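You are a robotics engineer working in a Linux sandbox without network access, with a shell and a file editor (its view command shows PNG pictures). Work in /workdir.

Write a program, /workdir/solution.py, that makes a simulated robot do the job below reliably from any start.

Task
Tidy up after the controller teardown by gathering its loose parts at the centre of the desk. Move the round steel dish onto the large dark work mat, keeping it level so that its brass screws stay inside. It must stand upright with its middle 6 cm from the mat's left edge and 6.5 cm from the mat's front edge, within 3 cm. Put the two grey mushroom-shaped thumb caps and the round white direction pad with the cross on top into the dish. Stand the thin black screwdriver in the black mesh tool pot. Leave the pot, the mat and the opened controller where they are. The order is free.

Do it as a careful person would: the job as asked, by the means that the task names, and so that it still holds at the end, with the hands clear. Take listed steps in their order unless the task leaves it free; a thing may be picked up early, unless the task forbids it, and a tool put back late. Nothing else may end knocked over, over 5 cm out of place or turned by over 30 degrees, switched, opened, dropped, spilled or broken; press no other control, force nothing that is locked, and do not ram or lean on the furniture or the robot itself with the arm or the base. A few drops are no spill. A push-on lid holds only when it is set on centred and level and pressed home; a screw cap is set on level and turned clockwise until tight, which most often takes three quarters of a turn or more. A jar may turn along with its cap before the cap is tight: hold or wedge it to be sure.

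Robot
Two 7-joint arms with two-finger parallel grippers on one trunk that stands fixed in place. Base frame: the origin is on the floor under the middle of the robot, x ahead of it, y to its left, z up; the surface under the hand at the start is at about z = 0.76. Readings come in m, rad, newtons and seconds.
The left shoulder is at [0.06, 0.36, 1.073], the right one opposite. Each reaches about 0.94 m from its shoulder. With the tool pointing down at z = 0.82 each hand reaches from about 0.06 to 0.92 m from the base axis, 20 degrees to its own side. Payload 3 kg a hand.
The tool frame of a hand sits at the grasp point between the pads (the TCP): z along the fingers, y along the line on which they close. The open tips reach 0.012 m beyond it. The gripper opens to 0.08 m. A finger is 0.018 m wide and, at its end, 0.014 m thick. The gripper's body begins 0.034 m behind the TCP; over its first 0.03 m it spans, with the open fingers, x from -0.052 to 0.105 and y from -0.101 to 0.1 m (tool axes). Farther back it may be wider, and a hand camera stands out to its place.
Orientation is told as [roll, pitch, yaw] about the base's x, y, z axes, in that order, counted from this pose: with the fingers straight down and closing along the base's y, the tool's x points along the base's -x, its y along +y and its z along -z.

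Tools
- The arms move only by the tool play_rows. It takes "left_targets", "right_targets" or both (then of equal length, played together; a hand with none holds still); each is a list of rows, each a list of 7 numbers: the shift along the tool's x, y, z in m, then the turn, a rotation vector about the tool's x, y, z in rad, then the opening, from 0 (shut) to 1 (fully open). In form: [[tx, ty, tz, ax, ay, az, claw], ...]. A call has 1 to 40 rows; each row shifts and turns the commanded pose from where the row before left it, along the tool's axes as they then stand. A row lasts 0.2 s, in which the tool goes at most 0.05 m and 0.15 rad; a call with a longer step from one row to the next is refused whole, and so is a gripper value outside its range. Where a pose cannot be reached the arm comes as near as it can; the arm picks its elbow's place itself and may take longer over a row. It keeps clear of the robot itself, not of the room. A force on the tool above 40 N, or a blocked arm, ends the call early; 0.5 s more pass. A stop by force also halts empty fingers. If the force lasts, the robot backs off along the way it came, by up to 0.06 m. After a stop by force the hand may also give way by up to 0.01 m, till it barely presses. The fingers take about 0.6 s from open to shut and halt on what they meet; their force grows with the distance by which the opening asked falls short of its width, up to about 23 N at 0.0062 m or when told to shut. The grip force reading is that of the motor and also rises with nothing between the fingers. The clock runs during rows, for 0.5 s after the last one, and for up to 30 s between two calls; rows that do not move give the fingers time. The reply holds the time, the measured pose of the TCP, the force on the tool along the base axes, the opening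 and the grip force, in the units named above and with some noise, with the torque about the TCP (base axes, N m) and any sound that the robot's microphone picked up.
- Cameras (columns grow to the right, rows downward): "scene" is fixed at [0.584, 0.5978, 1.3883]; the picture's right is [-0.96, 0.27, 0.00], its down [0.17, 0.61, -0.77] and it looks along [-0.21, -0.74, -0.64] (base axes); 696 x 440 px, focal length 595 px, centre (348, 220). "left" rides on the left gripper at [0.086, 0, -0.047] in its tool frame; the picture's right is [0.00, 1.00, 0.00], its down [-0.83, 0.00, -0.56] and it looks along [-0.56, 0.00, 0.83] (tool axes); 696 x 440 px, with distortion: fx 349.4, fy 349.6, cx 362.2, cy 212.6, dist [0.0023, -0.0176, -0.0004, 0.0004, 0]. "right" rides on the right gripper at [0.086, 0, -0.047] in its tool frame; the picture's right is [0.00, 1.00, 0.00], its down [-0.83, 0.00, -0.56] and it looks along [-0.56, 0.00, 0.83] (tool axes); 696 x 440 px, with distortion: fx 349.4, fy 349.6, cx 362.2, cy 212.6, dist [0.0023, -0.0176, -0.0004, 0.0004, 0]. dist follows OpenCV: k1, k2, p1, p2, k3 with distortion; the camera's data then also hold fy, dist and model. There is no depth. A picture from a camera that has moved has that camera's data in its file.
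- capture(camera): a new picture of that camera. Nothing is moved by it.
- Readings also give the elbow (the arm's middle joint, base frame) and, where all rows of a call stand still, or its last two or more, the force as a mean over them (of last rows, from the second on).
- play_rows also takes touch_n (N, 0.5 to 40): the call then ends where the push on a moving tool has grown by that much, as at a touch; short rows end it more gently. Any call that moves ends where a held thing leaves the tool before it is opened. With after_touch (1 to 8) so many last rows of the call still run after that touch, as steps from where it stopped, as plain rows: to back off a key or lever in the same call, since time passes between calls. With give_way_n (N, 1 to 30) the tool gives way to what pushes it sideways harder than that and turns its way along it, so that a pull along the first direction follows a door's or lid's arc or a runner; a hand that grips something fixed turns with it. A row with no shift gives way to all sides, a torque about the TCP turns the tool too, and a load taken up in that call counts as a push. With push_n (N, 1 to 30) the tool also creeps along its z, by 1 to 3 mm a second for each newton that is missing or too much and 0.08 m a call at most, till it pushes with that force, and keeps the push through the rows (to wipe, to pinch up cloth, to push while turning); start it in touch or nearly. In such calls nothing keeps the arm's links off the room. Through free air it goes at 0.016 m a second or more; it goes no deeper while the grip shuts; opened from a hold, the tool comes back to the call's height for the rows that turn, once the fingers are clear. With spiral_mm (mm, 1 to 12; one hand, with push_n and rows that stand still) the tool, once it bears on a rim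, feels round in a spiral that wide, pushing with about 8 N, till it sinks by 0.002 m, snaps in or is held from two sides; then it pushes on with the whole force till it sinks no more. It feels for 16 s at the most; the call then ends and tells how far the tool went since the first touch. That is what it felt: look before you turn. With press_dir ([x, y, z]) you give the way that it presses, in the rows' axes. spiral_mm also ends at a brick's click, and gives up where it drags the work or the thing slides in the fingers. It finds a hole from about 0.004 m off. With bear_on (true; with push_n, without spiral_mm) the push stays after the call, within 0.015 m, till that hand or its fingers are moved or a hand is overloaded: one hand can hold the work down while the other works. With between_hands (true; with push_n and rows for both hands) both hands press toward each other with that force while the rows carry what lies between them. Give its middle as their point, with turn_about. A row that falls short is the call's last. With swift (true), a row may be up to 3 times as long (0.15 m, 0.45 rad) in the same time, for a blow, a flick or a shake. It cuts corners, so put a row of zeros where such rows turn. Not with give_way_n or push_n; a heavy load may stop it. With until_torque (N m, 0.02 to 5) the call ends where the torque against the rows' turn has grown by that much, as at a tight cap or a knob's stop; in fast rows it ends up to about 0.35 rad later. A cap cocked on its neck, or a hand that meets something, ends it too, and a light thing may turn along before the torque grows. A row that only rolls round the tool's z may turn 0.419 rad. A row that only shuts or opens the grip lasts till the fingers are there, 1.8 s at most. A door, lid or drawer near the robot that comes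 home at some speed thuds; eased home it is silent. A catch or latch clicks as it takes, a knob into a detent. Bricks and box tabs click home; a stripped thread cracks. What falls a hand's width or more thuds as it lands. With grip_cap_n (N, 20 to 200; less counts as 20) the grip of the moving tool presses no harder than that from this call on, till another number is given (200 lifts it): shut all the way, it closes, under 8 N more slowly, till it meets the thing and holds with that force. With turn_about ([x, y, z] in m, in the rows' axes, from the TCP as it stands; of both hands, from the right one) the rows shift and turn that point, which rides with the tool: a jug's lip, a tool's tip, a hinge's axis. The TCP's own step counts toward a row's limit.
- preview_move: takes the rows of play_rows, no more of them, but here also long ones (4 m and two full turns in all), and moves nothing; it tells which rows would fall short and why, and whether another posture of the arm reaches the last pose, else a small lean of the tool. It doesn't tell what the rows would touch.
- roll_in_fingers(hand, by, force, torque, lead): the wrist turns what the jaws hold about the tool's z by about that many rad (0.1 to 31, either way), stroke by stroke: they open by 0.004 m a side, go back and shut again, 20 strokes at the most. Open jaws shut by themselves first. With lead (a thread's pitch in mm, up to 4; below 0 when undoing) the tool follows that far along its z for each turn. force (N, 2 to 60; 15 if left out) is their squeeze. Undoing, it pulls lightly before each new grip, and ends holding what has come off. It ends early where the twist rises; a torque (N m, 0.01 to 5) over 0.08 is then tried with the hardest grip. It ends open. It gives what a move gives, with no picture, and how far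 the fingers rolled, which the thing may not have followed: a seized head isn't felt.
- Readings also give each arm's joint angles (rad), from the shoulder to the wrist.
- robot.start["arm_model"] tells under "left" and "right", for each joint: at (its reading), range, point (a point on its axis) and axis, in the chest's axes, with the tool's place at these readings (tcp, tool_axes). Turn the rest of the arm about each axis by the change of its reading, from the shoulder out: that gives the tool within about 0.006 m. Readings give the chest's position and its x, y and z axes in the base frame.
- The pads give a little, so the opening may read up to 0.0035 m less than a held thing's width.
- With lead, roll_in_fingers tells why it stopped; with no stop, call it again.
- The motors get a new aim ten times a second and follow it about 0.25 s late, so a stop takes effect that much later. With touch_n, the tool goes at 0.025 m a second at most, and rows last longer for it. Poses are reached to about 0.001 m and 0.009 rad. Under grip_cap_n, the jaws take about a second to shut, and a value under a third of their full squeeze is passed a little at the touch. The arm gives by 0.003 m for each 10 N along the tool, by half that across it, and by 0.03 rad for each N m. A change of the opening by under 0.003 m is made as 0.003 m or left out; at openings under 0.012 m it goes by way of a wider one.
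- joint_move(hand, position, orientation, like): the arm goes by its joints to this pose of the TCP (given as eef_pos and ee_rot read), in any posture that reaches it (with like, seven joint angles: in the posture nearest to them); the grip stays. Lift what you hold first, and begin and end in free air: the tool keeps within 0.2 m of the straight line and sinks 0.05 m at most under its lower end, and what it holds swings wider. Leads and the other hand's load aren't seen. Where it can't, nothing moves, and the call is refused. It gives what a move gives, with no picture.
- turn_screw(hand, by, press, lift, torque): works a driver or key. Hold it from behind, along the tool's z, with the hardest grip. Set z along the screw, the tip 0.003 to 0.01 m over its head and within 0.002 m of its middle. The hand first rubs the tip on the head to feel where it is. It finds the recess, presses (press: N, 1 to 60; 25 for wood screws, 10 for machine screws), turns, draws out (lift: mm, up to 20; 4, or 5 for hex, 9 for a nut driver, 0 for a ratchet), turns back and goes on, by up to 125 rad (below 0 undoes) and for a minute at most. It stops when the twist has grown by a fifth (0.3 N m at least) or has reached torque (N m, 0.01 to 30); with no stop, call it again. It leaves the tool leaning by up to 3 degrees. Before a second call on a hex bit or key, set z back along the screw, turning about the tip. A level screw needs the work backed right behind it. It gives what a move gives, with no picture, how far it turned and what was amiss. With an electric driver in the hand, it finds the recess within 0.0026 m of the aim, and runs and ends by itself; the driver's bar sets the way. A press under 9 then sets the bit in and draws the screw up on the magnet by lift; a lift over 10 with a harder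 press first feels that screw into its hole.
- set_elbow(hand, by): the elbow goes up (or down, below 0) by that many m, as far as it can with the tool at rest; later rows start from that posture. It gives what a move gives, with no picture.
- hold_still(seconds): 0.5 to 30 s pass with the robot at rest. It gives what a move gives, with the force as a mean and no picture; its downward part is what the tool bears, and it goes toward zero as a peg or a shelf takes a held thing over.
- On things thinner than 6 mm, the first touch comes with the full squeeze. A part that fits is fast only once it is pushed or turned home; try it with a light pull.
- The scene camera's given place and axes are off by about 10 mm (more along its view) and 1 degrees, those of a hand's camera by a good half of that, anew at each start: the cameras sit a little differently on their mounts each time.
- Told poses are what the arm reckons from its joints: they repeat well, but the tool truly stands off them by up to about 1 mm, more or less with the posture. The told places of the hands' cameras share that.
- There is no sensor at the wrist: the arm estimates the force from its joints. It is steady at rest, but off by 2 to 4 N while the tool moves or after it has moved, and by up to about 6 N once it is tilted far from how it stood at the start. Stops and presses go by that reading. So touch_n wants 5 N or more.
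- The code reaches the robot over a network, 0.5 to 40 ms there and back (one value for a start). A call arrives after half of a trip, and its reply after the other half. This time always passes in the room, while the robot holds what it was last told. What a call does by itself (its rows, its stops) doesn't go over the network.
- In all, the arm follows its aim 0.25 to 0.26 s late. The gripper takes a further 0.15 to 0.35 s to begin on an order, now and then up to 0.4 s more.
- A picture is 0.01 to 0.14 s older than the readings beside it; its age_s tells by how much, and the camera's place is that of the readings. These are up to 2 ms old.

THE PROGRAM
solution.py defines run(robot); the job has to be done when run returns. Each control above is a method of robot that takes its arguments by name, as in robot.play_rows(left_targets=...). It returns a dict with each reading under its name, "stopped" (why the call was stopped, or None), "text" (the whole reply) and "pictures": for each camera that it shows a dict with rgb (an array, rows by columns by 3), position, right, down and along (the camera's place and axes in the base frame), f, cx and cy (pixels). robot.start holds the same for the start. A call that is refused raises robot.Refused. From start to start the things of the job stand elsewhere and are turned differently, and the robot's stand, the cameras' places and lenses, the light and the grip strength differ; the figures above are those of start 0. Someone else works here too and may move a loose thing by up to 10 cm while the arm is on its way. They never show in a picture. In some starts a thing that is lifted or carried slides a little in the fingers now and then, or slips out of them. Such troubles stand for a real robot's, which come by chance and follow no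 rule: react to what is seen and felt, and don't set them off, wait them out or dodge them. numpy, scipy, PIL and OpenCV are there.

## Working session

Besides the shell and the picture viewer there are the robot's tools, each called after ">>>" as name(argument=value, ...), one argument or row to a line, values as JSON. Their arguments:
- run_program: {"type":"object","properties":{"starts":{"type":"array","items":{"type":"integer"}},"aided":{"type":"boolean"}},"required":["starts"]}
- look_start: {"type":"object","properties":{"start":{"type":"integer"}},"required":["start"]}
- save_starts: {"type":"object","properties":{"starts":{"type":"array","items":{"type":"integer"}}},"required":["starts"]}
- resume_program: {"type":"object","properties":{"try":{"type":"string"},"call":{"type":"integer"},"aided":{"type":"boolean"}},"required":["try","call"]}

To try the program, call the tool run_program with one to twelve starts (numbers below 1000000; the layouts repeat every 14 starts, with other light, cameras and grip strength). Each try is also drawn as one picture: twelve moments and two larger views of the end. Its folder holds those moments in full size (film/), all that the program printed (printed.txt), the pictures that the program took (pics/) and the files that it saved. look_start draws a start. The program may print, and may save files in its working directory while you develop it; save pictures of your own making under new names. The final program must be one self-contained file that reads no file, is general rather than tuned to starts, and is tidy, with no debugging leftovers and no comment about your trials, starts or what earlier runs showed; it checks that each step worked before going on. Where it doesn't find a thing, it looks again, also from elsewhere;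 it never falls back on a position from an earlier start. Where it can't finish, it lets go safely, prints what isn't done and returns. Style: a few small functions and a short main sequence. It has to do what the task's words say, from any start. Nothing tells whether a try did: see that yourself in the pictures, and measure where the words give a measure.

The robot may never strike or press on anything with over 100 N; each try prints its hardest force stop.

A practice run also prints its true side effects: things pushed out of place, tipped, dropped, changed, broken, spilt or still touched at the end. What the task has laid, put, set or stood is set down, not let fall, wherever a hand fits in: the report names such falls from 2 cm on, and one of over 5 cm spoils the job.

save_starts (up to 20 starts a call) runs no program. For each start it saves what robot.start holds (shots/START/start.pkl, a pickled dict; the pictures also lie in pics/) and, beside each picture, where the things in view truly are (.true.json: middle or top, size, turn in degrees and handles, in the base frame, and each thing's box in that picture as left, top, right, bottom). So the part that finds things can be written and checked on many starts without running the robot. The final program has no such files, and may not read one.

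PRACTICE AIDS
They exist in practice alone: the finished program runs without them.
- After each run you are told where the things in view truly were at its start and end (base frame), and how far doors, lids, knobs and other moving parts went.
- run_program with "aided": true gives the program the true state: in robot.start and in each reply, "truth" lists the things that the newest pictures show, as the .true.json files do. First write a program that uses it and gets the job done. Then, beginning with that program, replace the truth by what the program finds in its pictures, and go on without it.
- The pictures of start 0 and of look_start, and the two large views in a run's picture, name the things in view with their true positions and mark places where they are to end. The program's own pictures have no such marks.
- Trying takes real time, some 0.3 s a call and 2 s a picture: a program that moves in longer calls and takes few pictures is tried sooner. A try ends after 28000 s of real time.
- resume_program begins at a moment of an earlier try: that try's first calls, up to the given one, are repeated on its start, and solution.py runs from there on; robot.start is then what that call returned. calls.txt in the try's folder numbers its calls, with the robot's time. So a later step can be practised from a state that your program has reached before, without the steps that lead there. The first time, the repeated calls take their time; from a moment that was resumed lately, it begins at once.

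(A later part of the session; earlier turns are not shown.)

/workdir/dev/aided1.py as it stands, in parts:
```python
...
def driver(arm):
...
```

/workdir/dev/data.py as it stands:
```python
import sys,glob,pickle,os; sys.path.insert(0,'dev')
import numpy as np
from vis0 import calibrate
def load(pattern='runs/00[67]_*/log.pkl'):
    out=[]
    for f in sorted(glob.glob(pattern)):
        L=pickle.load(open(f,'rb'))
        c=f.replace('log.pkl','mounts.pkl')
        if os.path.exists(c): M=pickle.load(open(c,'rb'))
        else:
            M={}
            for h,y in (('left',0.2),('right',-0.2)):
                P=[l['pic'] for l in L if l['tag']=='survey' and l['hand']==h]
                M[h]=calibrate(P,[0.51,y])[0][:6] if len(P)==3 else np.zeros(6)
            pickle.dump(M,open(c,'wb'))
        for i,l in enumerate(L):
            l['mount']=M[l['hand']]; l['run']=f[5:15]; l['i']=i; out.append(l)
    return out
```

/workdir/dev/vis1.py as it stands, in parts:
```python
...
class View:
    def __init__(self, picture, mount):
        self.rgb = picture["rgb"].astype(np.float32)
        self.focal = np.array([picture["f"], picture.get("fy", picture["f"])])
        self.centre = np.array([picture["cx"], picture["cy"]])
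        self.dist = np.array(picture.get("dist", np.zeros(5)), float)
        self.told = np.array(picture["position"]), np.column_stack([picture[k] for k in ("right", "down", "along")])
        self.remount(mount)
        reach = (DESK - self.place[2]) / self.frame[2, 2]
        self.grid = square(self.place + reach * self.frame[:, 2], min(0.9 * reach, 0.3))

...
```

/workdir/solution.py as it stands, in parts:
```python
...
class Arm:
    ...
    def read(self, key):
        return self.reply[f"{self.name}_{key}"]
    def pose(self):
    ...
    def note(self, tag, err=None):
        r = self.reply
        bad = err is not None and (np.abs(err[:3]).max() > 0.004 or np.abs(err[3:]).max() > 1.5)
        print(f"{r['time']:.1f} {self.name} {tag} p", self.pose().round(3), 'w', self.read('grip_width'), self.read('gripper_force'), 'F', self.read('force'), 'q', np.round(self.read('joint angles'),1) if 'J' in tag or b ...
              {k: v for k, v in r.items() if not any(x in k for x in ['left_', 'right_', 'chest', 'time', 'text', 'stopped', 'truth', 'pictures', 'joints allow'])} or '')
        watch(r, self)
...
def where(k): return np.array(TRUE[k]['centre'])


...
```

View /workdir/dev/g.png

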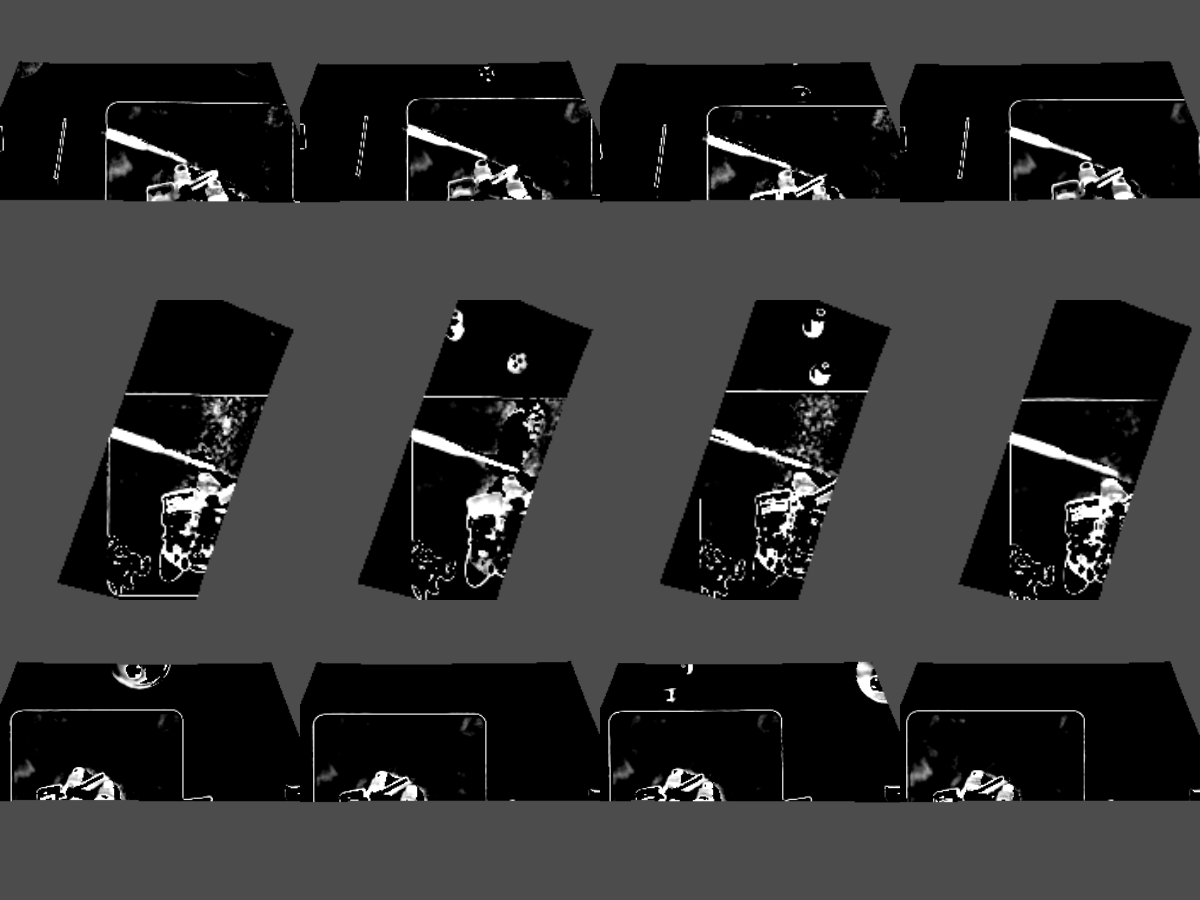

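```bash
cd /workdir && cat > dev/main.py <<'E'
"""Put the thumb caps and the pad in the dish, the screwdriver in the pot and the dish on the mat.

Everything is found with the hand cameras. A place is (x, y) in the base frame, a height counts from the
desk top, and a pose is (x, y, z, roll, pitch, yaw) with its angles in degrees.
"""
import itertools

import cv2
import numpy as np
from scipy.optimize import least_squares
from scipy.spatial.transform import Rotation

DESK = 0.76
MAT = 0.003                                      # thickness of the mat
SAFE = 0.18                                      # height at which the hand clears all that it works with
TRIES = 4
CELL = 0.001                                     # grain of the plan views
FINGER_ROW = 305                                 # the fingers fill the picture below this row
CAMERA = np.array([0.086, 0, -0.048])            # in the tool frame
SIGHT = 24.4                                     # degrees from the tool's z to the middle of the free picture
FINGERTIP = np.array([0, 0, 0.0115])
HAND = np.array([point for box in (              # points on the fingers, the body, its box and the camera
    ((-0.009, 0.009), (-0.035, -0.02, 0.02, 0.035), (0.011,)),
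    ((-0.012, 0.012), (-0.046, 0, 0.046), (-0.015,)),
    ((-0.021, 0.021), np.linspace(-0.1, 0.1, 9), (-0.034, -0.12)),
    ((-0.052, 0.07, 0.108), (-0.02, 0.02), (-0.046,))) for point in itertools.product(*box)])

DISH_RINGS = ((0.0498, 0.024), (0.0425, 0.012))  # radius and height of the rim and of the floor
POT_RINGS = ((0.039, 0.097), (0.038, 0.004))
PART_RADIUS = 0.0125
DRIVER_OUTLINE = (                               # handle, shaft and butt: (from, to, inner, outer) on it and off it
    ((-0.065, -0.005, 0, 0.006), (-0.065, -0.005, 0.008, 0.016)),
    ((0.005, 0.06, 0, 0.0025), (0.006, 0.066, 0.005, 0.012)),
    ((-0.068, -0.056, 0, 0.005), (-0.084, -0.072, 0, 0.005)))
DRIVER_TIP = np.array([0.0946, 0, 0.0662])       # in the tool frame, once the handle is gripped
GOAL = (0.065, 0.06)                             # the dish's middle from the mat's front and left edge
DISH_SIDE = 110                                  # bearing of the stretch of rim that is kept free for the fingers


class Trouble(Exception):
    """A step did not work."""


# Geometry

def heading(angle):
    return np.array([np.cos(np.radians(angle)), np.sin(np.radians(angle))])


def bearing(way):
    return np.degrees(np.arctan2(way[1], way[0]))


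def apart(a, b):
    return np.hypot(a[0] - b[0], a[1] - b[1])


def nearest(places, spot, within=np.inf):
    return min((p for p in places if apart(p, spot) < within), key=lambda p: apart(p, spot), default=None)


def pose_at(place, height, yaw, pitch=0, roll=0):
    return np.array([place[0], place[1], DESK + height, roll, pitch, yaw], float)


def axes(pose):
    return Rotation.from_euler("xyz", pose[3:], degrees=True).as_matrix() @ np.diag([-1.0, 1, -1])


def shifted(pose, x=0, y=0, z=0):
    return pose + [x, y, z, 0, 0, 0]


def raised(pose, height):
    return shifted(pose, z=max(0, DESK + height - pose[2]))


def placing(point, pose):
    """The pose that brings a point of the tool to where the given pose has the TCP."""
    return shifted(pose, *-axes(pose) @ point)


def viewpoint(place, distance, yaw, slant):
    sight = np.array([-np.sin(np.radians(SIGHT)), 0, np.cos(np.radians(SIGHT))])
    return placing(CAMERA + distance * sight, pose_at(place, 0, yaw, SIGHT - slant))


def steps(poses, stride, turn):
    """Short steps through the poses, with a halt at each corner."""
    path = []
    for a, b in zip(poses, poses[1:]):
        count = int(max(np.linalg.norm((b - a)[:3]) / stride, np.abs(b - a)[3:].sum() / turn)) + 1
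        if np.abs(b - a).max() > 1e-6:
            path += list(np.linspace(a, b, count + 1))
    return path or list(poses)


def clearance(poses, obstacles):
    """The least gap between the hand at these poses and upright cylinders (place, radius, height)."""
    points = np.vstack([pose[:3] + HAND @ axes(pose).T for pose in poses]).T
    return min((np.maximum(apart(points, place) - radius, points[2] - DESK - height).min()
                for place, radius, height in obstacles), default=1)


# Seeing

def square(centre, half):
    ticks = np.arange(-round(half / CELL), round(half / CELL) + 1) * CELL
    return np.dstack(np.meshgrid(centre[0] + ticks, centre[1] + ticks, indexing="ij"))


def blur(image, sigma):
    return cv2.GaussianBlur(image, (0, 0), sigma)


def morph(image, operation, size):
    return cv2.morphologyEx(np.float32(image), operation, cv2.getStructuringElement(cv2.MORPH_ELLIPSE, (size, size)))


def correlate(image, kernel):
    return cv2.filter2D(np.float32(image), -1, np.float32(kernel), borderType=cv2.BORDER_CONSTANT)


def blobs(mask, gap, width):
    """The patches of a mask, largest first, with narrow gaps filled and thin bits removed."""
    count, labels = cv2.connectedComponents(np.uint8(morph(morph(mask, cv2.MORPH_CLOSE, gap), cv2.MORPH_OPEN, width)))
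    return sorted((labels == k for k in range(1, count)), key=lambda blob: -blob.sum())


def peak(scores, grid):
    """Where all of the score maps are high together, and how high."""
    score = (np.min(scores, 0) + np.mean(scores, 0)) / 2
    best = np.unravel_index(score.argmax(), score.shape)
    return score[best], grid[best]


class View:
    """A hand camera's picture, which can be redrawn as a plan of the desk at any height."""

    def __init__(self, picture, mount):
        self.picture = picture
        self.remount(mount)
        distance = (DESK - self.place[2]) / self.frame[2, 2]
        self.grid = square(self.place + distance * self.frame[:, 2], min(0.9 * abs(distance), 0.3))

    def remount(self, mount):
        """Allow for the shift and turn by which the camera sits off its told place."""
        frame = np.column_stack([self.picture[key] for key in ("right", "down", "along")])
        self.place = self.picture["position"] + frame @ mount[:3]
        self.frame = frame @ Rotation.from_rotvec(mount[3:]).as_matrix()

    def rays(self, places, height=0):
        return (np.insert(places, 2, DESK + height, axis=-1) - self.place) @ self.frame

    def on_desk(self, rays):
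        rays = rays @ self.frame.T
        return self.place[:2] + rays[:, :2] * (DESK - self.place[2]) / rays[:, 2:]

    def plan(self, height, sigma=1.2):
        """The logarithm of red, green and blue over the grid, and which cells are in sight."""
        picture, rays = self.picture, self.rays(self.grid, height)
        x, y = np.moveaxis(rays[..., :2] / np.maximum(rays[..., 2:], 1e-3), -1, 0)
        k1, k2, p1, p2, k3 = picture.get("dist", np.zeros(5))
        r2 = np.minimum(x * x + y * y, 2.5)
        gain = 1 + r2 * (k1 + r2 * (k2 + r2 * k3)) + 2 * (p1 * y + p2 * x)
        u = np.float32((x * gain + p2 * r2) * picture["f"] + picture["cx"])
        v = np.float32((y * gain + p1 * r2) * picture.get("fy", picture["f"]) + picture["cy"])
        seen = (u > 1) & (u < picture["rgb"].shape[1] - 2) & (v > 1) & (v < FINGER_ROW) & (self.grid[..., 0] > 0.28)
        rgb = cv2.remap(np.float32(picture["rgb"]), u, v, cv2.INTER_LINEAR, borderMode=cv2.BORDER_REPLICATE)
        return np.moveaxis(np.log(blur(rgb, sigma) + 1.5), -1, 0), seen

    def colours(self, height):
        """Lightness and warmth (red over green and blue), both counted from the wood nearby."""
        logs, seen = self.plan(height)
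        light, warmth = logs.mean(0), logs[0] - logs[1:].mean(0)
        wood = bright = seen & (light >= np.percentile(light[seen], 90) - 0.8)
        for _ in range(2):
            share = cv2.blur(np.float32(wood), (81, 81)) + 0.1
            both = [x - (cv2.blur(wood * x, (81, 81)) + 0.1 * np.median(x[bright])) / share for x in (light, warmth)]
            wood = bright & (np.abs(both[1]) < 0.09)
        return *both, seen


def grain_matches(a, b, reach, half=14):
    """Pairs of places at which two views on the same grid show the same patch of the desk."""
    (first, seen_a), (second, seen_b) = a.plan(0, 0.8), b.plan(0, 0.8)
    first, second = (light - blur(light, 5) for light in (first.max(0), second.max(0)))
    shared, wide = cv2.erode(np.uint8(seen_a & seen_b), np.ones((2 * half + 1,) * 2)), half + reach
    for i, j in itertools.product(range(wide, len(first) - wide, half), repeat=2):
        if shared[i, j]:
            fit = cv2.matchTemplate(second[i - wide:i + wide + 1, j - wide:j + wide + 1],
                                    first[i - half:i + half + 1, j - half:j + half + 1], cv2.TM_CCOEFF_NORMED)
            best = k, n = np.unravel_index(fit.argmax(), fit.shape)
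            if fit[best] > 0.6 and 0 < min(best) and max(best) < 2 * reach:
                rest = [(p - r) / (2 * (p - 2 * q + r) - 1e-9) for p, q, r in (fit[k - 1:k + 2, n], fit[k, n - 1:n + 2])]
                yield a.grid[i, j], a.grid[i, j] + CELL * (np.add(best, rest) - reach)


def camera_mount(views, spot):
    """The camera's shift and turn on the hand for which its views of the wood grain agree."""
    def misfit(mount):
        for view in views:
            view.remount(mount)
        gaps = [(a.on_desk(rays_a) - b.on_desk(rays_b)).ravel() for a, rays_a, b, rays_b in pairs]
        return np.concatenate([*gaps, 0.1 * mount[:3], 0.05 * mount[3:]])

    mount = np.zeros(6)
    for view in views:
        view.grid = square(spot, 0.27)
    for reach in (26, 4):
        pairs = []
        for a, b in itertools.combinations(views, 2):
            places = np.reshape(list(grain_matches(a, b, reach)), (-1, 2, 2))
            pairs.append((a, a.rays(places[:, 0]), b, b.rays(places[:, 1])))
        for loss in ("soft_l1", "cauchy"):
            mount = least_squares(misfit, mount, loss=loss, f_scale=0.0005).x
    return mount


def roundness(view, radius, height):
    """For each cell, how well the edges around it follow a circle of this radius."""
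    logs, seen = view.plan(height, 0.7)
    slope = cv2.Sobel(logs.mean(0), -1, 0, 1) + 1j * cv2.Sobel(logs.mean(0), -1, 1, 0)
    edges = seen * slope ** 2 / (np.abs(slope) ** 2 + 0.6 ** 2)
    offset = square((0, 0), radius + 0.004) @ [1, 1j]
    band = np.exp(-((np.abs(offset) - radius) / 0.0013) ** 2)
    ring = band / band.sum() * np.exp(2j * np.angle(offset))
    return correlate(edges.real, ring.real) + correlate(edges.imag, ring.imag)


def find_dish(view):
    score, place = max((peak([roundness(view, radius, height + floor) for radius, height in DISH_RINGS], view.grid)
                        for floor in (0, MAT)), key=lambda found: found[0])
    return [place] if score > 0.27 else []


def find_pot(view):
    score, place = peak([roundness(view, *ring) for ring in POT_RINGS], view.grid)
    return [place] if score > 0.3 else []


def find_parts(view):
    """Grey or white things of the size of a thumb cap, placed by the edge that faces the camera."""
    light, warmth, seen = view.colours(0.002)
    inside = morph(np.pad(seen, 1), cv2.MORPH_ERODE, 7)[1:-1, 1:-1]
    places = []
    for blob in blobs(seen & (light > -1.2) & (warmth < -0.1) & (warmth > -0.5), 7, 11):
        cells = view.grid[blob]
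        middle = cells.mean(0)
        short, long = sorted(cv2.minAreaRect(np.float32(cells))[1])
        slant, away = apart(middle, view.place) / (view.place[2] - DESK), heading(bearing(middle - view.place[:2]))
        if inside[blob].all() and 0.019 < short < 0.032 and long < 0.035 + 0.02 * slant:
            places.append(middle + (((cells - middle) @ away).min() + PART_RADIUS - 0.001) * away)
    return places


def find_driver(view):
    """The lying screwdriver's middle and the bearing of its tip: it is duller than wood and than the mat."""
    light, warmth, seen = view.colours(0.009)
    logs, _ = view.plan(0.009)
    teal = logs[1:].mean(0) - logs[0]
    mat = np.median(np.append(teal[seen & (teal > 0.35)], 0.55))
    black = np.clip(np.minimum((mat - teal - 0.12) / 0.18, (-0.06 - warmth) / 0.1), 0, 1)
    black = np.where(seen, black * (logs.mean(0) > 1.8) * (light < -0.1), 0.3)[::2, ::2]
    offset, found = square((0, 0), 0.086)[::2, ::2], []
    for angle in range(0, 360, 4):
        along, across = offset @ heading(angle), np.abs(offset @ heading(angle + 90))
        masks = [[(along > start) & (along < end) & (across >= inner) & (across < outer)
                  for start, end, inner, outer in boxes] for boxes in DRIVER_OUTLINE]
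        scores = [correlate(black, on / on.sum() - off / off.sum()) for on, off in masks]
        found.append((*peak(scores, view.grid[::2, ::2]), angle))
    score, place, angle = max(found, key=lambda each: each[0])
    return [np.append(place, angle)] if score > 0.55 else []


def find_mat(view):
    """The dish's goal, followed by the corners of the mat as far as it is in sight."""
    light, warmth, seen = view.colours(MAT)
    for blob in blobs(seen & (light < -0.8) & (warmth < -0.35), 5, 25)[:1]:
        corners = cv2.boxPoints(cv2.minAreaRect(np.float32(view.grid[blob])))
        corners = np.roll(corners, -np.argmax(corners @ [-1, 1]), 0)
        right, back = sorted(corners[[1, 3]] - corners[0], key=lambda side: side[1])
        if np.hypot(*right) > 0.2 and np.hypot(*back) > 0.1 and seen[apart(view.grid.T, corners[0]).T < 0.012].sum() > 430:
            goal = corners[0] + GOAL[0] * heading(bearing(back)) + GOAL[1] * heading(bearing(right))
            return [np.append(goal, corners)]
    return []


def find_controller(view):
    (red, green, blue), _ = view.plan(0.04)
    return [view.grid[blob].mean(0) for blob in blobs(np.minimum(red, blue) > green + 0.3, 21, 31)[:1]]


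def parts_in_dish(view, dish):
    """Matte discs that stand out light against the dish's floor."""
    view.grid = square(dish, 0.05)
    light = view.plan(0.025)[0].mean(0)
    bumps = morph(morph(light, cv2.MORPH_CLOSE, 7), cv2.MORPH_OPEN, 15) - np.percentile(light[20:-20, 20:-20], 35)
    places = []
    for _ in range(3):
        free = np.all([apart(view.grid.T, dish).T < 0.033] + [apart(view.grid.T, p).T > 0.022 for p in places], 0)
        score, place = peak([blur(bumps, 4) * free], view.grid)
        places += [place] if score > 0.2 else []
    return places


def changed_area(before, after, place, radius, height):
    """How much of a level disc looks different in two views, in square metres."""
    before.grid = after.grid = square(place, radius)
    change = np.abs(before.plan(height, 2)[0].mean(0) - after.plan(height, 2)[0].mean(0))
    return ((change > 0.35) & (apart(after.grid.T, place).T < radius)).sum() * CELL ** 2


# Moving

class Arm:
    def __init__(self, robot, name, side):
        self.robot, self.name, self.side = robot, name, side
        self.reply, self.opening, self.yaw = robot.start, 0.08, 0
        self.posture = self.read("joint angles")
        self.mount, self.views, self.trail = np.zeros(6), [], []

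    def read(self, key):
        return self.reply[f"{self.name}_{key}"]

    def pose(self):
        pose = np.append(self.read("eef_pos"), np.degrees(self.read("ee_rot")))
        pose[5] += 360 * round((self.yaw - pose[5]) / 360)
        return pose

    def azimuth(self, place):
        """The bearing of a place from this arm's shoulder."""
        return bearing(place[:2] - np.array([0.06, 0.36 * self.side]))

    def rows(self, path):
        turns = [Rotation.from_matrix(axes(a).T @ axes(b)).as_rotvec() for a, b in zip(path, path[1:])]
        return [[*map(float, axes(a).T @ (b - a)[:3]), *map(float, turn), self.opening / 0.08]
                for a, b, turn in zip(path, path[1:], turns)]

    def play(self, rows, **options):
        self.reply = self.robot.play_rows(**{f"{self.name}_targets": rows}, **options)
        return self.reply["stopped"]

    def move(self, *poses, stride=0.04, turn=8, slack=0.006, **options):
        """Go through the poses and end within slack of the last. Only an awaited touch may stop the move."""
        path = steps([self.pose(), *poses], stride, turn)
        for first in range(0, len(path) - 1, 40):
            piece = path[first:first + 41]
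            stopped = self.play(self.rows(piece), **options)
            reached = min(range(len(piece)), key=lambda k: np.linalg.norm(piece[k][:3] - self.read("eef_pos")))
            self.yaw = piece[reached if stopped else -1][5]
            self.trail += piece[:reached + 1]
            if stopped and "as much as was asked" not in stopped:
                raise Trouble(stopped)
            if stopped:
                break
        error = self.pose() - poses[-1]
        if np.linalg.norm(error[:3]) > slack or np.abs(error[3:]).max() > 600 * slack:
            raise Trouble(f"the {self.name} hand did not get there")

    def route(self, pose):
        """Over the things on the desk, and round the corner nearer the robot, as the lamp stands at the back."""
        start, end = raised(self.pose(), SAFE), raised(pose, SAFE)
        near, far = sorted((start, end), key=lambda each: each[0])
        return start, shifted(far, x=near[0] - far[0]), end, pose

    def travel(self, pose, **options):
        self.move(*self.route(pose), **options)

    def reaches(self, pose):
        rows = self.rows(steps([self.pose(), *self.route(pose)], 0.2, 60))
        return "in reach" in self.robot.preview_move(**{f"{self.name}_targets": rows})["text"]

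    def choose(self, poses, obstacles):
        """The first of the poses that keeps clear of the obstacles and is in reach."""
        gaps = [min(clearance([pose], obstacles), 0.02) for pose in poses]
        for k in np.argsort(np.negative(gaps), kind="stable"):
            if gaps[k] > 0 and self.reaches(poses[k]):
                return poses[k]
        raise Trouble(f"the {self.name} hand has no way to get at it")

    def grip(self, opening, **options):
        self.opening = opening
        self.play([[0, 0, 0, 0, 0, 0, opening / 0.08]] * 2, **options)

    def take(self, force, least, most):
        """Shut the fingers and check that they hold something of the right width."""
        self.grip(0, grip_cap_n=force)
        self.trail = []
        if not least < self.read("grip_width") < most:
            raise Trouble("the fingers missed it")

    def release(self):
        """Open a little and draw the fingers out lengthwise."""
        self.grip(min(max(self.read("grip_width") + 0.012, self.opening), 0.08))
        self.trail = []
        self.move(shifted(placing([0, 0, 0.055], self.pose()), z=0.015), stride=0.012, slack=0.03)

    def recover(self):
        """Take what is still held back the way it came, let go, and untwist the arm in free air."""
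        if self.opening == 0 and self.read("grip_width") > 0.001 and self.trail:
            self.move(*self.trail[::-1], stride=0.02, slack=1)
        if self.pose()[2] < DESK + SAFE:
            self.release()
        self.move(raised(self.pose(), SAFE), slack=1)
        self.park()

    def park(self):
        pose = pose_at((0.38, 0.4 * self.side), 0.33, 0)
        self.travel(pose, slack=1)
        if np.abs(np.subtract(self.read("joint angles"), self.posture))[4] > 1.5:
            self.reply = self.robot.joint_move(hand=self.name, position=list(pose[:3]), orientation=[0, 0, 0], like=self.posture)

    def view(self):
        self.views.append(View(self.robot.capture(camera=self.name)["pictures"][self.name], self.mount))
        return self.views[-1]

    def look_at(self, place, distance=0.27):
        """A view from above, more slanted the farther away the place is."""
        pose = viewpoint(place, distance, 0, np.interp(place[0], (0.42, 0.7), (8, 30)))
        pose[0] = min(pose[0], np.interp(pose[1], (-0.28, -0.2), (0.57, 0.75)))
        self.travel(pose, slack=1)
        return self.view()

    def survey(self):
        """Look over this side of the desk from three directions and learn how the camera sits on the hand."""
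        spot = (0.48, 0.2 * self.side)
        for distance, yaw, slant in ((0.33, 55 * self.side, 28), (0.38, 0, 6), (0.33, -55 * self.side, 28)):
            self.move(viewpoint(spot, distance, yaw, slant), slack=1)
            self.view()
        self.mount = camera_mount(self.views[-3:], spot)
        self.views = [View(view.picture, self.mount) for view in self.views[-3:]]

    def seek(self, finder, *hints):
        """Find a thing from right above: at the hinted places first, then all over this arm's part of the desk."""
        sweep = [(x, y * self.side) for y, xs in ((0.3, (0.42, 0.56, 0.7)), (0, (0.7, 0.56, 0.42))) for x in xs]
        for spot, distance in [(hint, 0.27) for hint in hints] + [(spot, 0.33) for spot in sweep]:
            for _ in range(3):
                found = nearest(finder(self.look_at(spot, distance)), spot)
                if found is None:
                    break
                if apart(found, spot) < 0.03 and distance < 0.3:
                    return found
                spot, distance = found, 0.27
        raise Trouble("it is nowhere to be seen")

    def close_in(self, finder, place, approach, slack):
        """Approach a thing and look again from there; if it has been moved meanwhile, follow it."""
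        for _ in range(TRIES):
            pose = approach(place)
            if nearest(finder(self.view()), place, slack) is not None:
                return place, pose
            place = self.seek(finder, place)
        raise Trouble("it is not where it was seen")


# The job

class Desk:
    """Where things were last seen."""

    def __init__(self, left, right):
        right.survey()
        self.pot = right.seek(find_pot, *sightings(right.views, find_pot))
        self.pot_top = 0.098
        self.drivers = sightings(right.views, find_driver)
        right.park()
        left.survey()
        self.mat = left.seek(find_mat, (0.68, 0.03))
        self.controller = sightings(left.views[-1:], find_controller)
        self.dish = left.seek(find_dish, *sightings(left.views, find_dish))
        self.parts = sightings(left.views, self.loose_parts)
        self.in_dish = []

    def floor(self, place):
        outline = np.float32(self.mat[2:]).reshape(4, 2)
        return MAT if cv2.pointPolygonTest(outline, (float(place[0]), float(place[1])), True) > -0.01 else 0

    def loose_parts(self, view):
        others = [(self.dish, 0.055), (self.pot, 0.045)] + [(place, 0.09) for place in self.controller]
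        return [part for part in find_parts(view) if all(apart(part, place) > radius for place, radius in others)]

    def tall_things(self):
        return [(self.pot, 0.045, self.pot_top)] + [(place, 0.07, 0.045) for place in self.controller]

    def things_beside(self, spot):
        small = [(self.dish, 0.05, 0.024)] + [(part, PART_RADIUS, 0.02) for part in self.parts]
        return self.tall_things() + [thing for thing in small if apart(thing[0], spot) > 0.02]


def sightings(views, finder):
    """The different places at which the finder sees its thing in these views."""
    places = []
    for place in itertools.chain(*map(finder, views[::-1])):
        if nearest(places, place, 0.02) is None:
            places.append(place)
    return places


def pick_part(arm, desk):
    def approach(part):
        yaws = arm.azimuth(part) + np.array(sorted(range(-165, 91, 15), key=lambda turn: abs(turn - 10)))
        grasp = arm.choose([pose_at(part, desk.floor(part) + 0.0135, yaw) for yaw in yaws], desk.things_beside(part))
        arm.opening = 0.042
        arm.travel(raised(grasp, 0.08))
        return grasp

    part = arm.seek(desk.loose_parts, *sorted(desk.parts, key=lambda each: apart(each, desk.dish)))
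    desk.parts = [each for each in desk.parts if apart(each, part) > 0.02] + [part]
    part, grasp = arm.close_in(desk.loose_parts, part, approach, 0.007)
    arm.move(grasp, stride=0.006, touch_n=10, slack=0.004)
    arm.take(20, 0.004, 0.03)
    desk.parts = [each for each in desk.parts if apart(each, part) > 0.02]


def drop_off_part(arm, desk):
    """Carry the part as low as the pot allows and set it down on a free spot in the dish."""
    def approach(dish):
        hover = pose_at(dish + 0.025 * heading(yaw), 0.065, yaw)
        for height in (0.06, 0.08, 0.13, SAFE):
            route = raised(arm.pose(), height), raised(hover, height), hover
            if clearance(steps(route[:2], 0.01, 5), desk.tall_things()) > 0.008:
                break
        arm.move(*route, stride=0.03)

    side = max(DISH_SIDE + np.array([180, 75, -75]),
               key=lambda angle: min([0.02] + [apart(0.02 * heading(angle), part) for part in desk.in_dish]))
    yaw = (side + 110) % 180 - 110
    desk.dish, _ = arm.close_in(find_dish, desk.dish, approach, 0.007)
    slot = pose_at(desk.dish + 0.02 * heading(side), desk.floor(desk.dish) + 0.029, yaw)
    arm.move(raised(slot, 0.06))
    arm.move(slot, stride=0.005, touch_n=10, slack=0.015)
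    arm.opening = 0.032
    arm.release()


def look_into_dish(arm, desk):
    desk.dish = arm.seek(find_dish, desk.dish)
    desk.in_dish = [part - desk.dish for part in parts_in_dish(arm.views[-1], desk.dish)]


def gather_part(arm, desk):
    before = len(desk.in_dish)
    pick_part(arm, desk)
    drop_off_part(arm, desk)
    look_into_dish(arm, desk)
    print("in dish", before, len(desk.in_dish))


def pick_driver(arm, desk):
    """Grip the handle near its end, leaning back, so that the screwdriver can be turned upright."""
    def approach(driver):
        way = heading(driver[2])
        yaw = min((driver[2] - 180 + 125) % 360 - 125, 225)
        grasp = pose_at(driver[:2] - 0.049 * way, desk.floor(driver) + 0.016, yaw, 30)
        arm.opening = 0.04
        arm.travel(shifted(grasp, *-0.015 * way, 0.095))
        return grasp

    desk.drivers = [arm.seek(find_driver, *desk.drivers, desk.mat[:2] - [0, 0.17])]
    _, grasp = arm.close_in(find_driver, desk.drivers[0], approach, 0.015)
    arm.move(shifted(grasp, z=0.025))
    arm.move(grasp, stride=0.005, touch_n=8, slack=0.004)
    arm.take(200, 0.008, 0.015)


def stand_driver(arm, desk):
    def approach(pot):
        yaw = arm.azimuth(pot) - 85
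        arm.travel(pose_at(pot + 0.055 * heading(yaw), 0.17, yaw, 30))
        return yaw

    def tip_at(aside, height, pitch):
        return placing(DRIVER_TIP, pose_at(desk.pot + aside * heading(yaw), height, yaw, pitch))

    desk.pot = arm.seek(find_pot, desk.pot)
    empty = arm.views[-1]
    pick_driver(arm, desk)
    desk.pot, yaw = arm.close_in(find_pot, desk.pot, approach, 0.012)
    arm.move(tip_at(-0.04, 0.13, 0), tip_at(-0.015, 0.122, -30), tip_at(0, 0.12, -60))
    arm.move(tip_at(0, 0.07, -60), tip_at(0.012, 0.02, -49), stride=0.02)
    arm.move(tip_at(0.012, -0.006, -49), stride=0.003, touch_n=6, slack=0.03)
    arm.release()
    desk.pot_top = 0.145
    desk.pot = arm.seek(find_pot, desk.pot)
    print("changed", changed_area(empty, arm.views[-1], desk.pot, 0.034, 0.098))


def move_dish(arm, desk):
    """Pinch the dish's flared wall with the hand leaning out, which holds it level, and carry it just off the desk."""
    def hold(place, rise, lean, side):
        return placing(FINGERTIP, pose_at(place[:2] + 0.0445 * heading(side), 0.015 + rise, side - 90, roll=-lean))

    def approach(dish):
        sides = DISH_SIDE + np.array([0, -20, 20, -45, 45, -80])
        grasp = arm.choose([hold(dish, desk.floor(dish), 29, side) for side in sides], desk.tall_things())
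        arm.opening = 0.016
        arm.travel(placing([0, 0, 0.045], grasp))
        return grasp

    dish, grasp = arm.close_in(find_dish, arm.seek(find_dish, desk.dish), approach, 0.007)
    desk.dish, side = dish, grasp[5] + 90
    arm.move(grasp, stride=0.005, touch_n=7, slack=0.004)
    arm.take(200, 0.0005, 0.007)
    arm.move(hold(dish, desk.floor(dish) + 0.004, 32, side), hold(dish, 0.013, 33, side), stride=0.003, turn=1)
    arm.move(hold(desk.mat, 0.013, 33, side), stride=0.015)
    arm.move(hold(desk.mat, MAT + 0.004, 32, side), hold(desk.mat, MAT, 29, side), stride=0.002, turn=1)
    arm.release()
    desk.dish = desk.mat[:2]
    look_into_dish(arm, desk)
    if apart(desk.dish, desk.mat) > 0.015:
        raise Trouble("the dish is not at its place")


def persist(what, step, arm, desk):
    """Try a step until it has worked, letting go safely after each failure."""
    for _ in range(TRIES):
        try:
            step(arm, desk)
            return True
        except (Trouble, arm.robot.Refused) as trouble:
            print(f"{what}: {trouble}")
            arm.recover()
    print("Not done:", what)
    return False


def run(robot):
    left, right = Arm(robot, "left", 1), Arm(robot, "right", -1)
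    right.park()
    left.park()
    desk = Desk(left, right)
    for _ in range(3):
        persist("putting a part in the dish", gather_part, left, desk)
    left.park()
    persist("standing the screwdriver in the pot", stand_driver, right, desk)
    right.park()
    persist("moving the dish onto the mat", move_dish, left, desk)
    left.park()
E
cat > dev/hooks.py <<'E'


# ---- development hooks ----
import pickle as _pickle, sys as _sys, time as _time, traceback as _tb
np.set_printoptions(precision=3, suppress=True, linewidth=220)
_OUT = open("out.txt", "w")
_LOG, _TRUE, _S = [], {}, {}
_print = print
def print(*a):
    _print(*a); _print("PRINT", *a, file=_OUT, flush=True)
def _say(*a): _print(*a, file=_OUT, flush=True)
def _where():
    names = [f.name for f in _tb.extract_stack() if f.filename == __file_name__ and not f.name.startswith('_') and f.name not in ('call', 'run', 'persist', 'play', 'move', 'view', 'wrapped', '<module>')]
    return '/'.join(names)
__file_name__ = _where.__code__.co_filename
def _watch(r, hand):
    if 'truth' not in r: return
    new = {}
    caps = [t for t in r['truth'] if 'thumb cap' in t['name']]
    for key, name in dict(dish='screw dish', mat='black work mat', driver='precision screwdriver', pot='tool pot', pad='direction pad').items():
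        for t in r['truth']:
            if name in t['name']: new[key] = t
    if len(caps) == 2: new['cap0'], new['cap1'] = caps
    elif caps:
        ks = [k for k in ('cap0', 'cap1') if k in _TRUE]
        new[min(ks, key=lambda k: np.linalg.norm(np.subtract(_TRUE[k]['centre'], caps[0]['centre']))) if len(ks) == 2 else 'cap%d' % len(ks)] = caps[0]
    for k, t in new.items():
        if k in _TRUE and 'centre' in t and (np.linalg.norm(np.subtract(t['centre'], _TRUE[k]['centre'])) > 0.0025 or abs(t['tilt'] - _TRUE[k]['tilt']) > 2):
            p = _S.get(hand)
            _say('        T', k, t['centre'], 'yaw', t['yaw'], 'tilt', t['tilt'], 'in tool', None if p is None else (axes(p).T @ (t['centre'] - p[:3])))
        _TRUE[k] = t
class _Proxy:
    def __init__(self, robot): self._r, self.start, self.Refused, self.n = robot, robot.start, robot.Refused, 0
    def __getattr__(self, name):
        def call(**kw):
            hand = kw.get('camera') or kw.get('hand') or ('left' if 'left_targets' in kw else 'right')
            self.n += 1
            try: r = getattr(self._r, name)(**kw)
            except self.Refused as e:
                _say(self.n, name, 'REFUSED', e); raise
            if name == 'capture':
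                _watch(r, hand)
                _LOG.append(dict(tag=_where(), hand=hand, pic=r['pictures'][hand], truth={k: dict(v) for k, v in _TRUE.items()}, pose=_S.get(hand), n=self.n))
                _say(self.n, 'capture', len(_LOG) - 1, _where())
            elif name == 'preview_move':
                if 'in reach' not in r['text']: _say(self.n, 'preview', r['text'][:300].replace('\n', ' | '))
            else:
                _S[hand] = p = np.r_[r[hand + '_eef_pos'], np.degrees(r[hand + '_ee_rot'])]
                extra = {k: v for k, v in r.items() if not any(x in k for x in ['left_', 'right_', 'chest', 'time', 'text', 'stopped', 'truth', 'pictures', 'joints allow'])}
                _say(self.n, f"{r['time']:.1f}", hand[0], _where(), p[:3], p[3:].round(), 'w', r[hand + '_grip_width'], 'F', np.round(r[hand + '_force']), 'q567', np.round(r[hand + '_joint angles'][4:], 1), r['stopped'] or '', str(extra)[:200] if extra else '')
                _watch(r, hand)
            return r
        return call
def _wrap(name):
    f = globals()[name]
    def wrapped(*a):
        _S['peak'] = []; out = f(*a)
        k = dict(find_dish='dish', find_pot='pot', find_driver='driver').get(name)
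        err = ''
        if k in _TRUE and out: err = ((out[0][:2] - _TRUE[k]['centre'][:2]) * 1000).round(1)
        if name == 'find_parts' and _TRUE: err = [min(((p - _TRUE[k]['centre'][:2]) * 1000 for k in ('pad', 'cap0', 'cap1') if k in _TRUE), key=lambda e: np.hypot(*e)).round(1) for p in out]
        _say('     ', name, [np.round(p[:3], 3) for p in out] if isinstance(out, list) else out, 'score %.2f' % max(_S['peak']) if _S['peak'] else '', 'err', err)
        return out
    globals()[name] = wrapped
_peak = peak
def peak(*a):
    out = _peak(*a); _S.setdefault('peak', []).append(out[0]); return out
for _n in ('find_dish', 'find_pot', 'find_parts', 'find_driver', 'find_mat', 'find_controller', 'parts_in_dish', 'camera_mount'): _wrap(_n)
_run = run
def run(robot):
    _watch(robot.start, 'left')
    try: _run(_Proxy(robot))
    except Exception:
        _say(_tb.format_exc()); raise
    finally:
        _pickle.dump([{k: v for k, v in l.items() if k != 'pic'} | dict(pic={k: v for k, v in l['pic'].items()}) for l in _LOG], open('log.pkl', 'wb'))
E
cat > dev/build.sh <<'E'
#!/bin/sh
cd /workdir
if [ "$1" = clean ]; then cp dev/main.py solution.py; else cat dev/main.py dev/hooks.py > solution.py; fi
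python3 -m py_compile solution.py && wc -l dev/main.py
E
chmod +x dev/build.sh; dev/build.sh; df -h /workdir | tail -1; du -sh runs/006_start0
cat > dev/t_main.py <<'E'
import sys,time; sys.path.insert(0,'dev')
from data import load
import main; from main import *
np.set_printoptions(precision=3,suppress=True,linewidth=200)
D=load('runs/006_*/log.pkl')
pk=main.peak; last=[]
def peak(*a):
    o=pk(*a); last.append(o[0]); return o
main.peak=peak
for run in sorted({d['run'] for d in D}):
    for h,y in (('left',.2),('right',-.2)):
        ds=[d for d in D if d['run']==run and d['tag']=='survey' and d['hand']==h]
        print(run,h,camera_mount([View(d['pic'],np.zeros(6)) for d in ds],(0.51,y))*1000,ds[0]['mount']*1000)
res={}
for d in D:
    v=View(d['pic'],d['mount']); T=d['truth']; tag=d['tag'].split()[0] if d['tag'].startswith(('over','hover')) else d['tag']
    for k,f,tags in (('dish',find_dish,('survey','dish held','dish check','dish pre','final','pot','driver')),('pot',find_pot,('survey','pot','pot held','pot check','dish check','driver')),('driver',find_driver,('survey','driver','driver hover','pot check','mat'))):
        if tag in tags and k in T:
            last.clear(); o=f(v); e=apart(o[0],T[k]['centre'])*1000 if o else 99
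            res.setdefault((k,tag,bool(e<20)),[]).append((max(last),e))
    if tag in ('over','hover'):
        k=d['tag'].split()[1]; p=nearest(find_parts(v),T[k]['centre']); res.setdefault((k[:3],tag,True),[]).append((0,apart(p,T[k]['centre'])*1000))
    if tag=='mat': print(find_mat(v),T['mat']['top'],find_controller(v))
for k,x in sorted(res.items()): print(k,len(x),np.min(x,0),np.max(x,0))
E
python3 dev/t_main.py
```

```text
639 dev/main.py
/dev/vda        252G  1.8G   80G   3% /
54M	runs/006_start0
006_start0 left [1.534 2.617 2.286 2.783 0.054 0.88 ] [ 1.573  2.621  2.14   2.806 -0.071  1.01 ]
006_start0 right [ 3.128 -5.454 -6.952 -8.733  3.559  7.73 ] [ 2.95  -5.475 -6.888 -8.793  4.062  6.953]
006_start1 left [-5.512 -3.529  2.913  2.634  5.057 -3.284] [-5.504 -3.618  3.727  2.334  5.047 -3.393]
006_start1 right [ 0.241  3.627 -5.201 -5.998 10.063 -2.583] [ 0.214  3.666 -5.094 -5.926 10.171 -2.741]
006_start2 left [-0.567  0.392  4.844 -4.099 14.057 -0.444] [-0.587  0.378  4.976 -4.137 14.109 -0.802]
006_start2 right [ 0.456 -9.201  2.155 -3.65   4.659 -6.193] [ 0.421 -9.388  1.663 -4.19   4.656 -6.64 ]
006_start3 left [-1.244 -3.92  10.248 -7.455  1.599  2.855] [-1.264 -3.934 10.15  -7.516  1.657  2.787]
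006_start3 right [ -4.66    5.435  -4.034   3.045   6.922 -11.017] [ -4.685   5.454  -4.032   3.119   7.001 -10.937]
[array([ 0.693, -0.014,  0.628,  0.046,  0.628, -0.252,  0.785, -0.252,  0.785,  0.046], dtype=float32)] [0.693, -0.01, 0.763] [array([ 0.783, -0.147])]
[array([ 0.643,  0.036,  0.578,  0.095,  0.579, -0.2  ,  0.728, -0.199,  0.727,  0.096], dtype=float32)] [0.643, 0.04, 0.763] [array([ 0.733, -0.081])]
[array([ 0.693,  0.086,  0.628,  0.146,  0.628, -0.151,  0.784, -0.151,  0.784,  0.146], dtype=float32)] [0.693, 0.09, 0.763] [array([ 0.782, -0.04 ])]
[array([ 0.694,  0.086,  0.629,  0.146,  0.629, -0.15 ,  0.779, -0.15 ,  0.779,  0.146], dtype=float32)] [0.693, 0.09, 0.763] [array([ 0.784, -0.029])]
('cap', 'hover', True) 8 [0.    0.563] [0.    2.308]
('cap', 'over', True) 8 [0.    0.535] [0.    2.024]
('dish', 'dish check', True) 12 [0.501 0.405] [0.631 6.365]
('dish', 'dish held', False) 3 [ 0.244 99.   ] [ 0.254 99.   ]
('dish', 'dish held', True) 9 [0.275 0.4  ] [0.523 4.419]
('dish', 'dish pre', True) 4 [0.496 0.434] [0.545 3.421]
('dish', 'driver', False) 4 [ 0.162 99.   ] [ 0.189 99.   ]
('dish', 'final', True) 4 [0.595 1.602] [0.625 4.107]
('dish', 'pot', False) 4 [ 0.268 99.   ] [  0.325 831.904]
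('dish', 'survey', False) 12 [ 0.144 99.   ] [  0.401 609.936]
('dish', 'survey', True) 12 [0.275 0.545] [0.63  5.699]
('driver', 'driver', True) 4 [0.886 0.335] [0.915 3.376]
('driver', 'driver hover', False) 1 [ 0.534 99.   ] [ 0.534 99.   ]
('driver', 'driver hover', True) 3 [0.724 2.184] [ 0.772 10.127]
('driver', 'mat', False) 4 [ 0.322 99.   ] [ 0.411 99.   ]
('driver', 'pot check', False) 4 [ 0.303 99.   ] [ 0.414 99.   ]
('driver', 'survey', False) 20 [ 0.214 99.   ] [ 0.478 99.   ]
('driver', 'survey', True) 4 [0.61  1.378] [ 0.853 14.923]
('pad', 'hover', True) 4 [0.    1.665] [0.    2.861]
('pad', 'over', True) 4 [0.    1.784] [0.    2.475]
('pot', 'dish check', False) 12 [ 0.217 99.   ] [ 0.253 99.   ]
('pot', 'driver', False) 4 [ 0.114 99.   ] [ 0.142 99.   ]
('pot', 'pot', True) 4 [0.623 1.432] [0.66  3.544]
('pot', 'pot check', True) 4 [0.554 2.191] [0.607 3.182]
('pot', 'pot held', True) 4 [0.411 1.654] [0.461 5.679]
('pot', 'survey', False) 14 [ 0.114 99.   ] [ 0.212 99.   ]
('pot', 'survey', True) 10 [0.436 0.908] [0.742 5.508]
```

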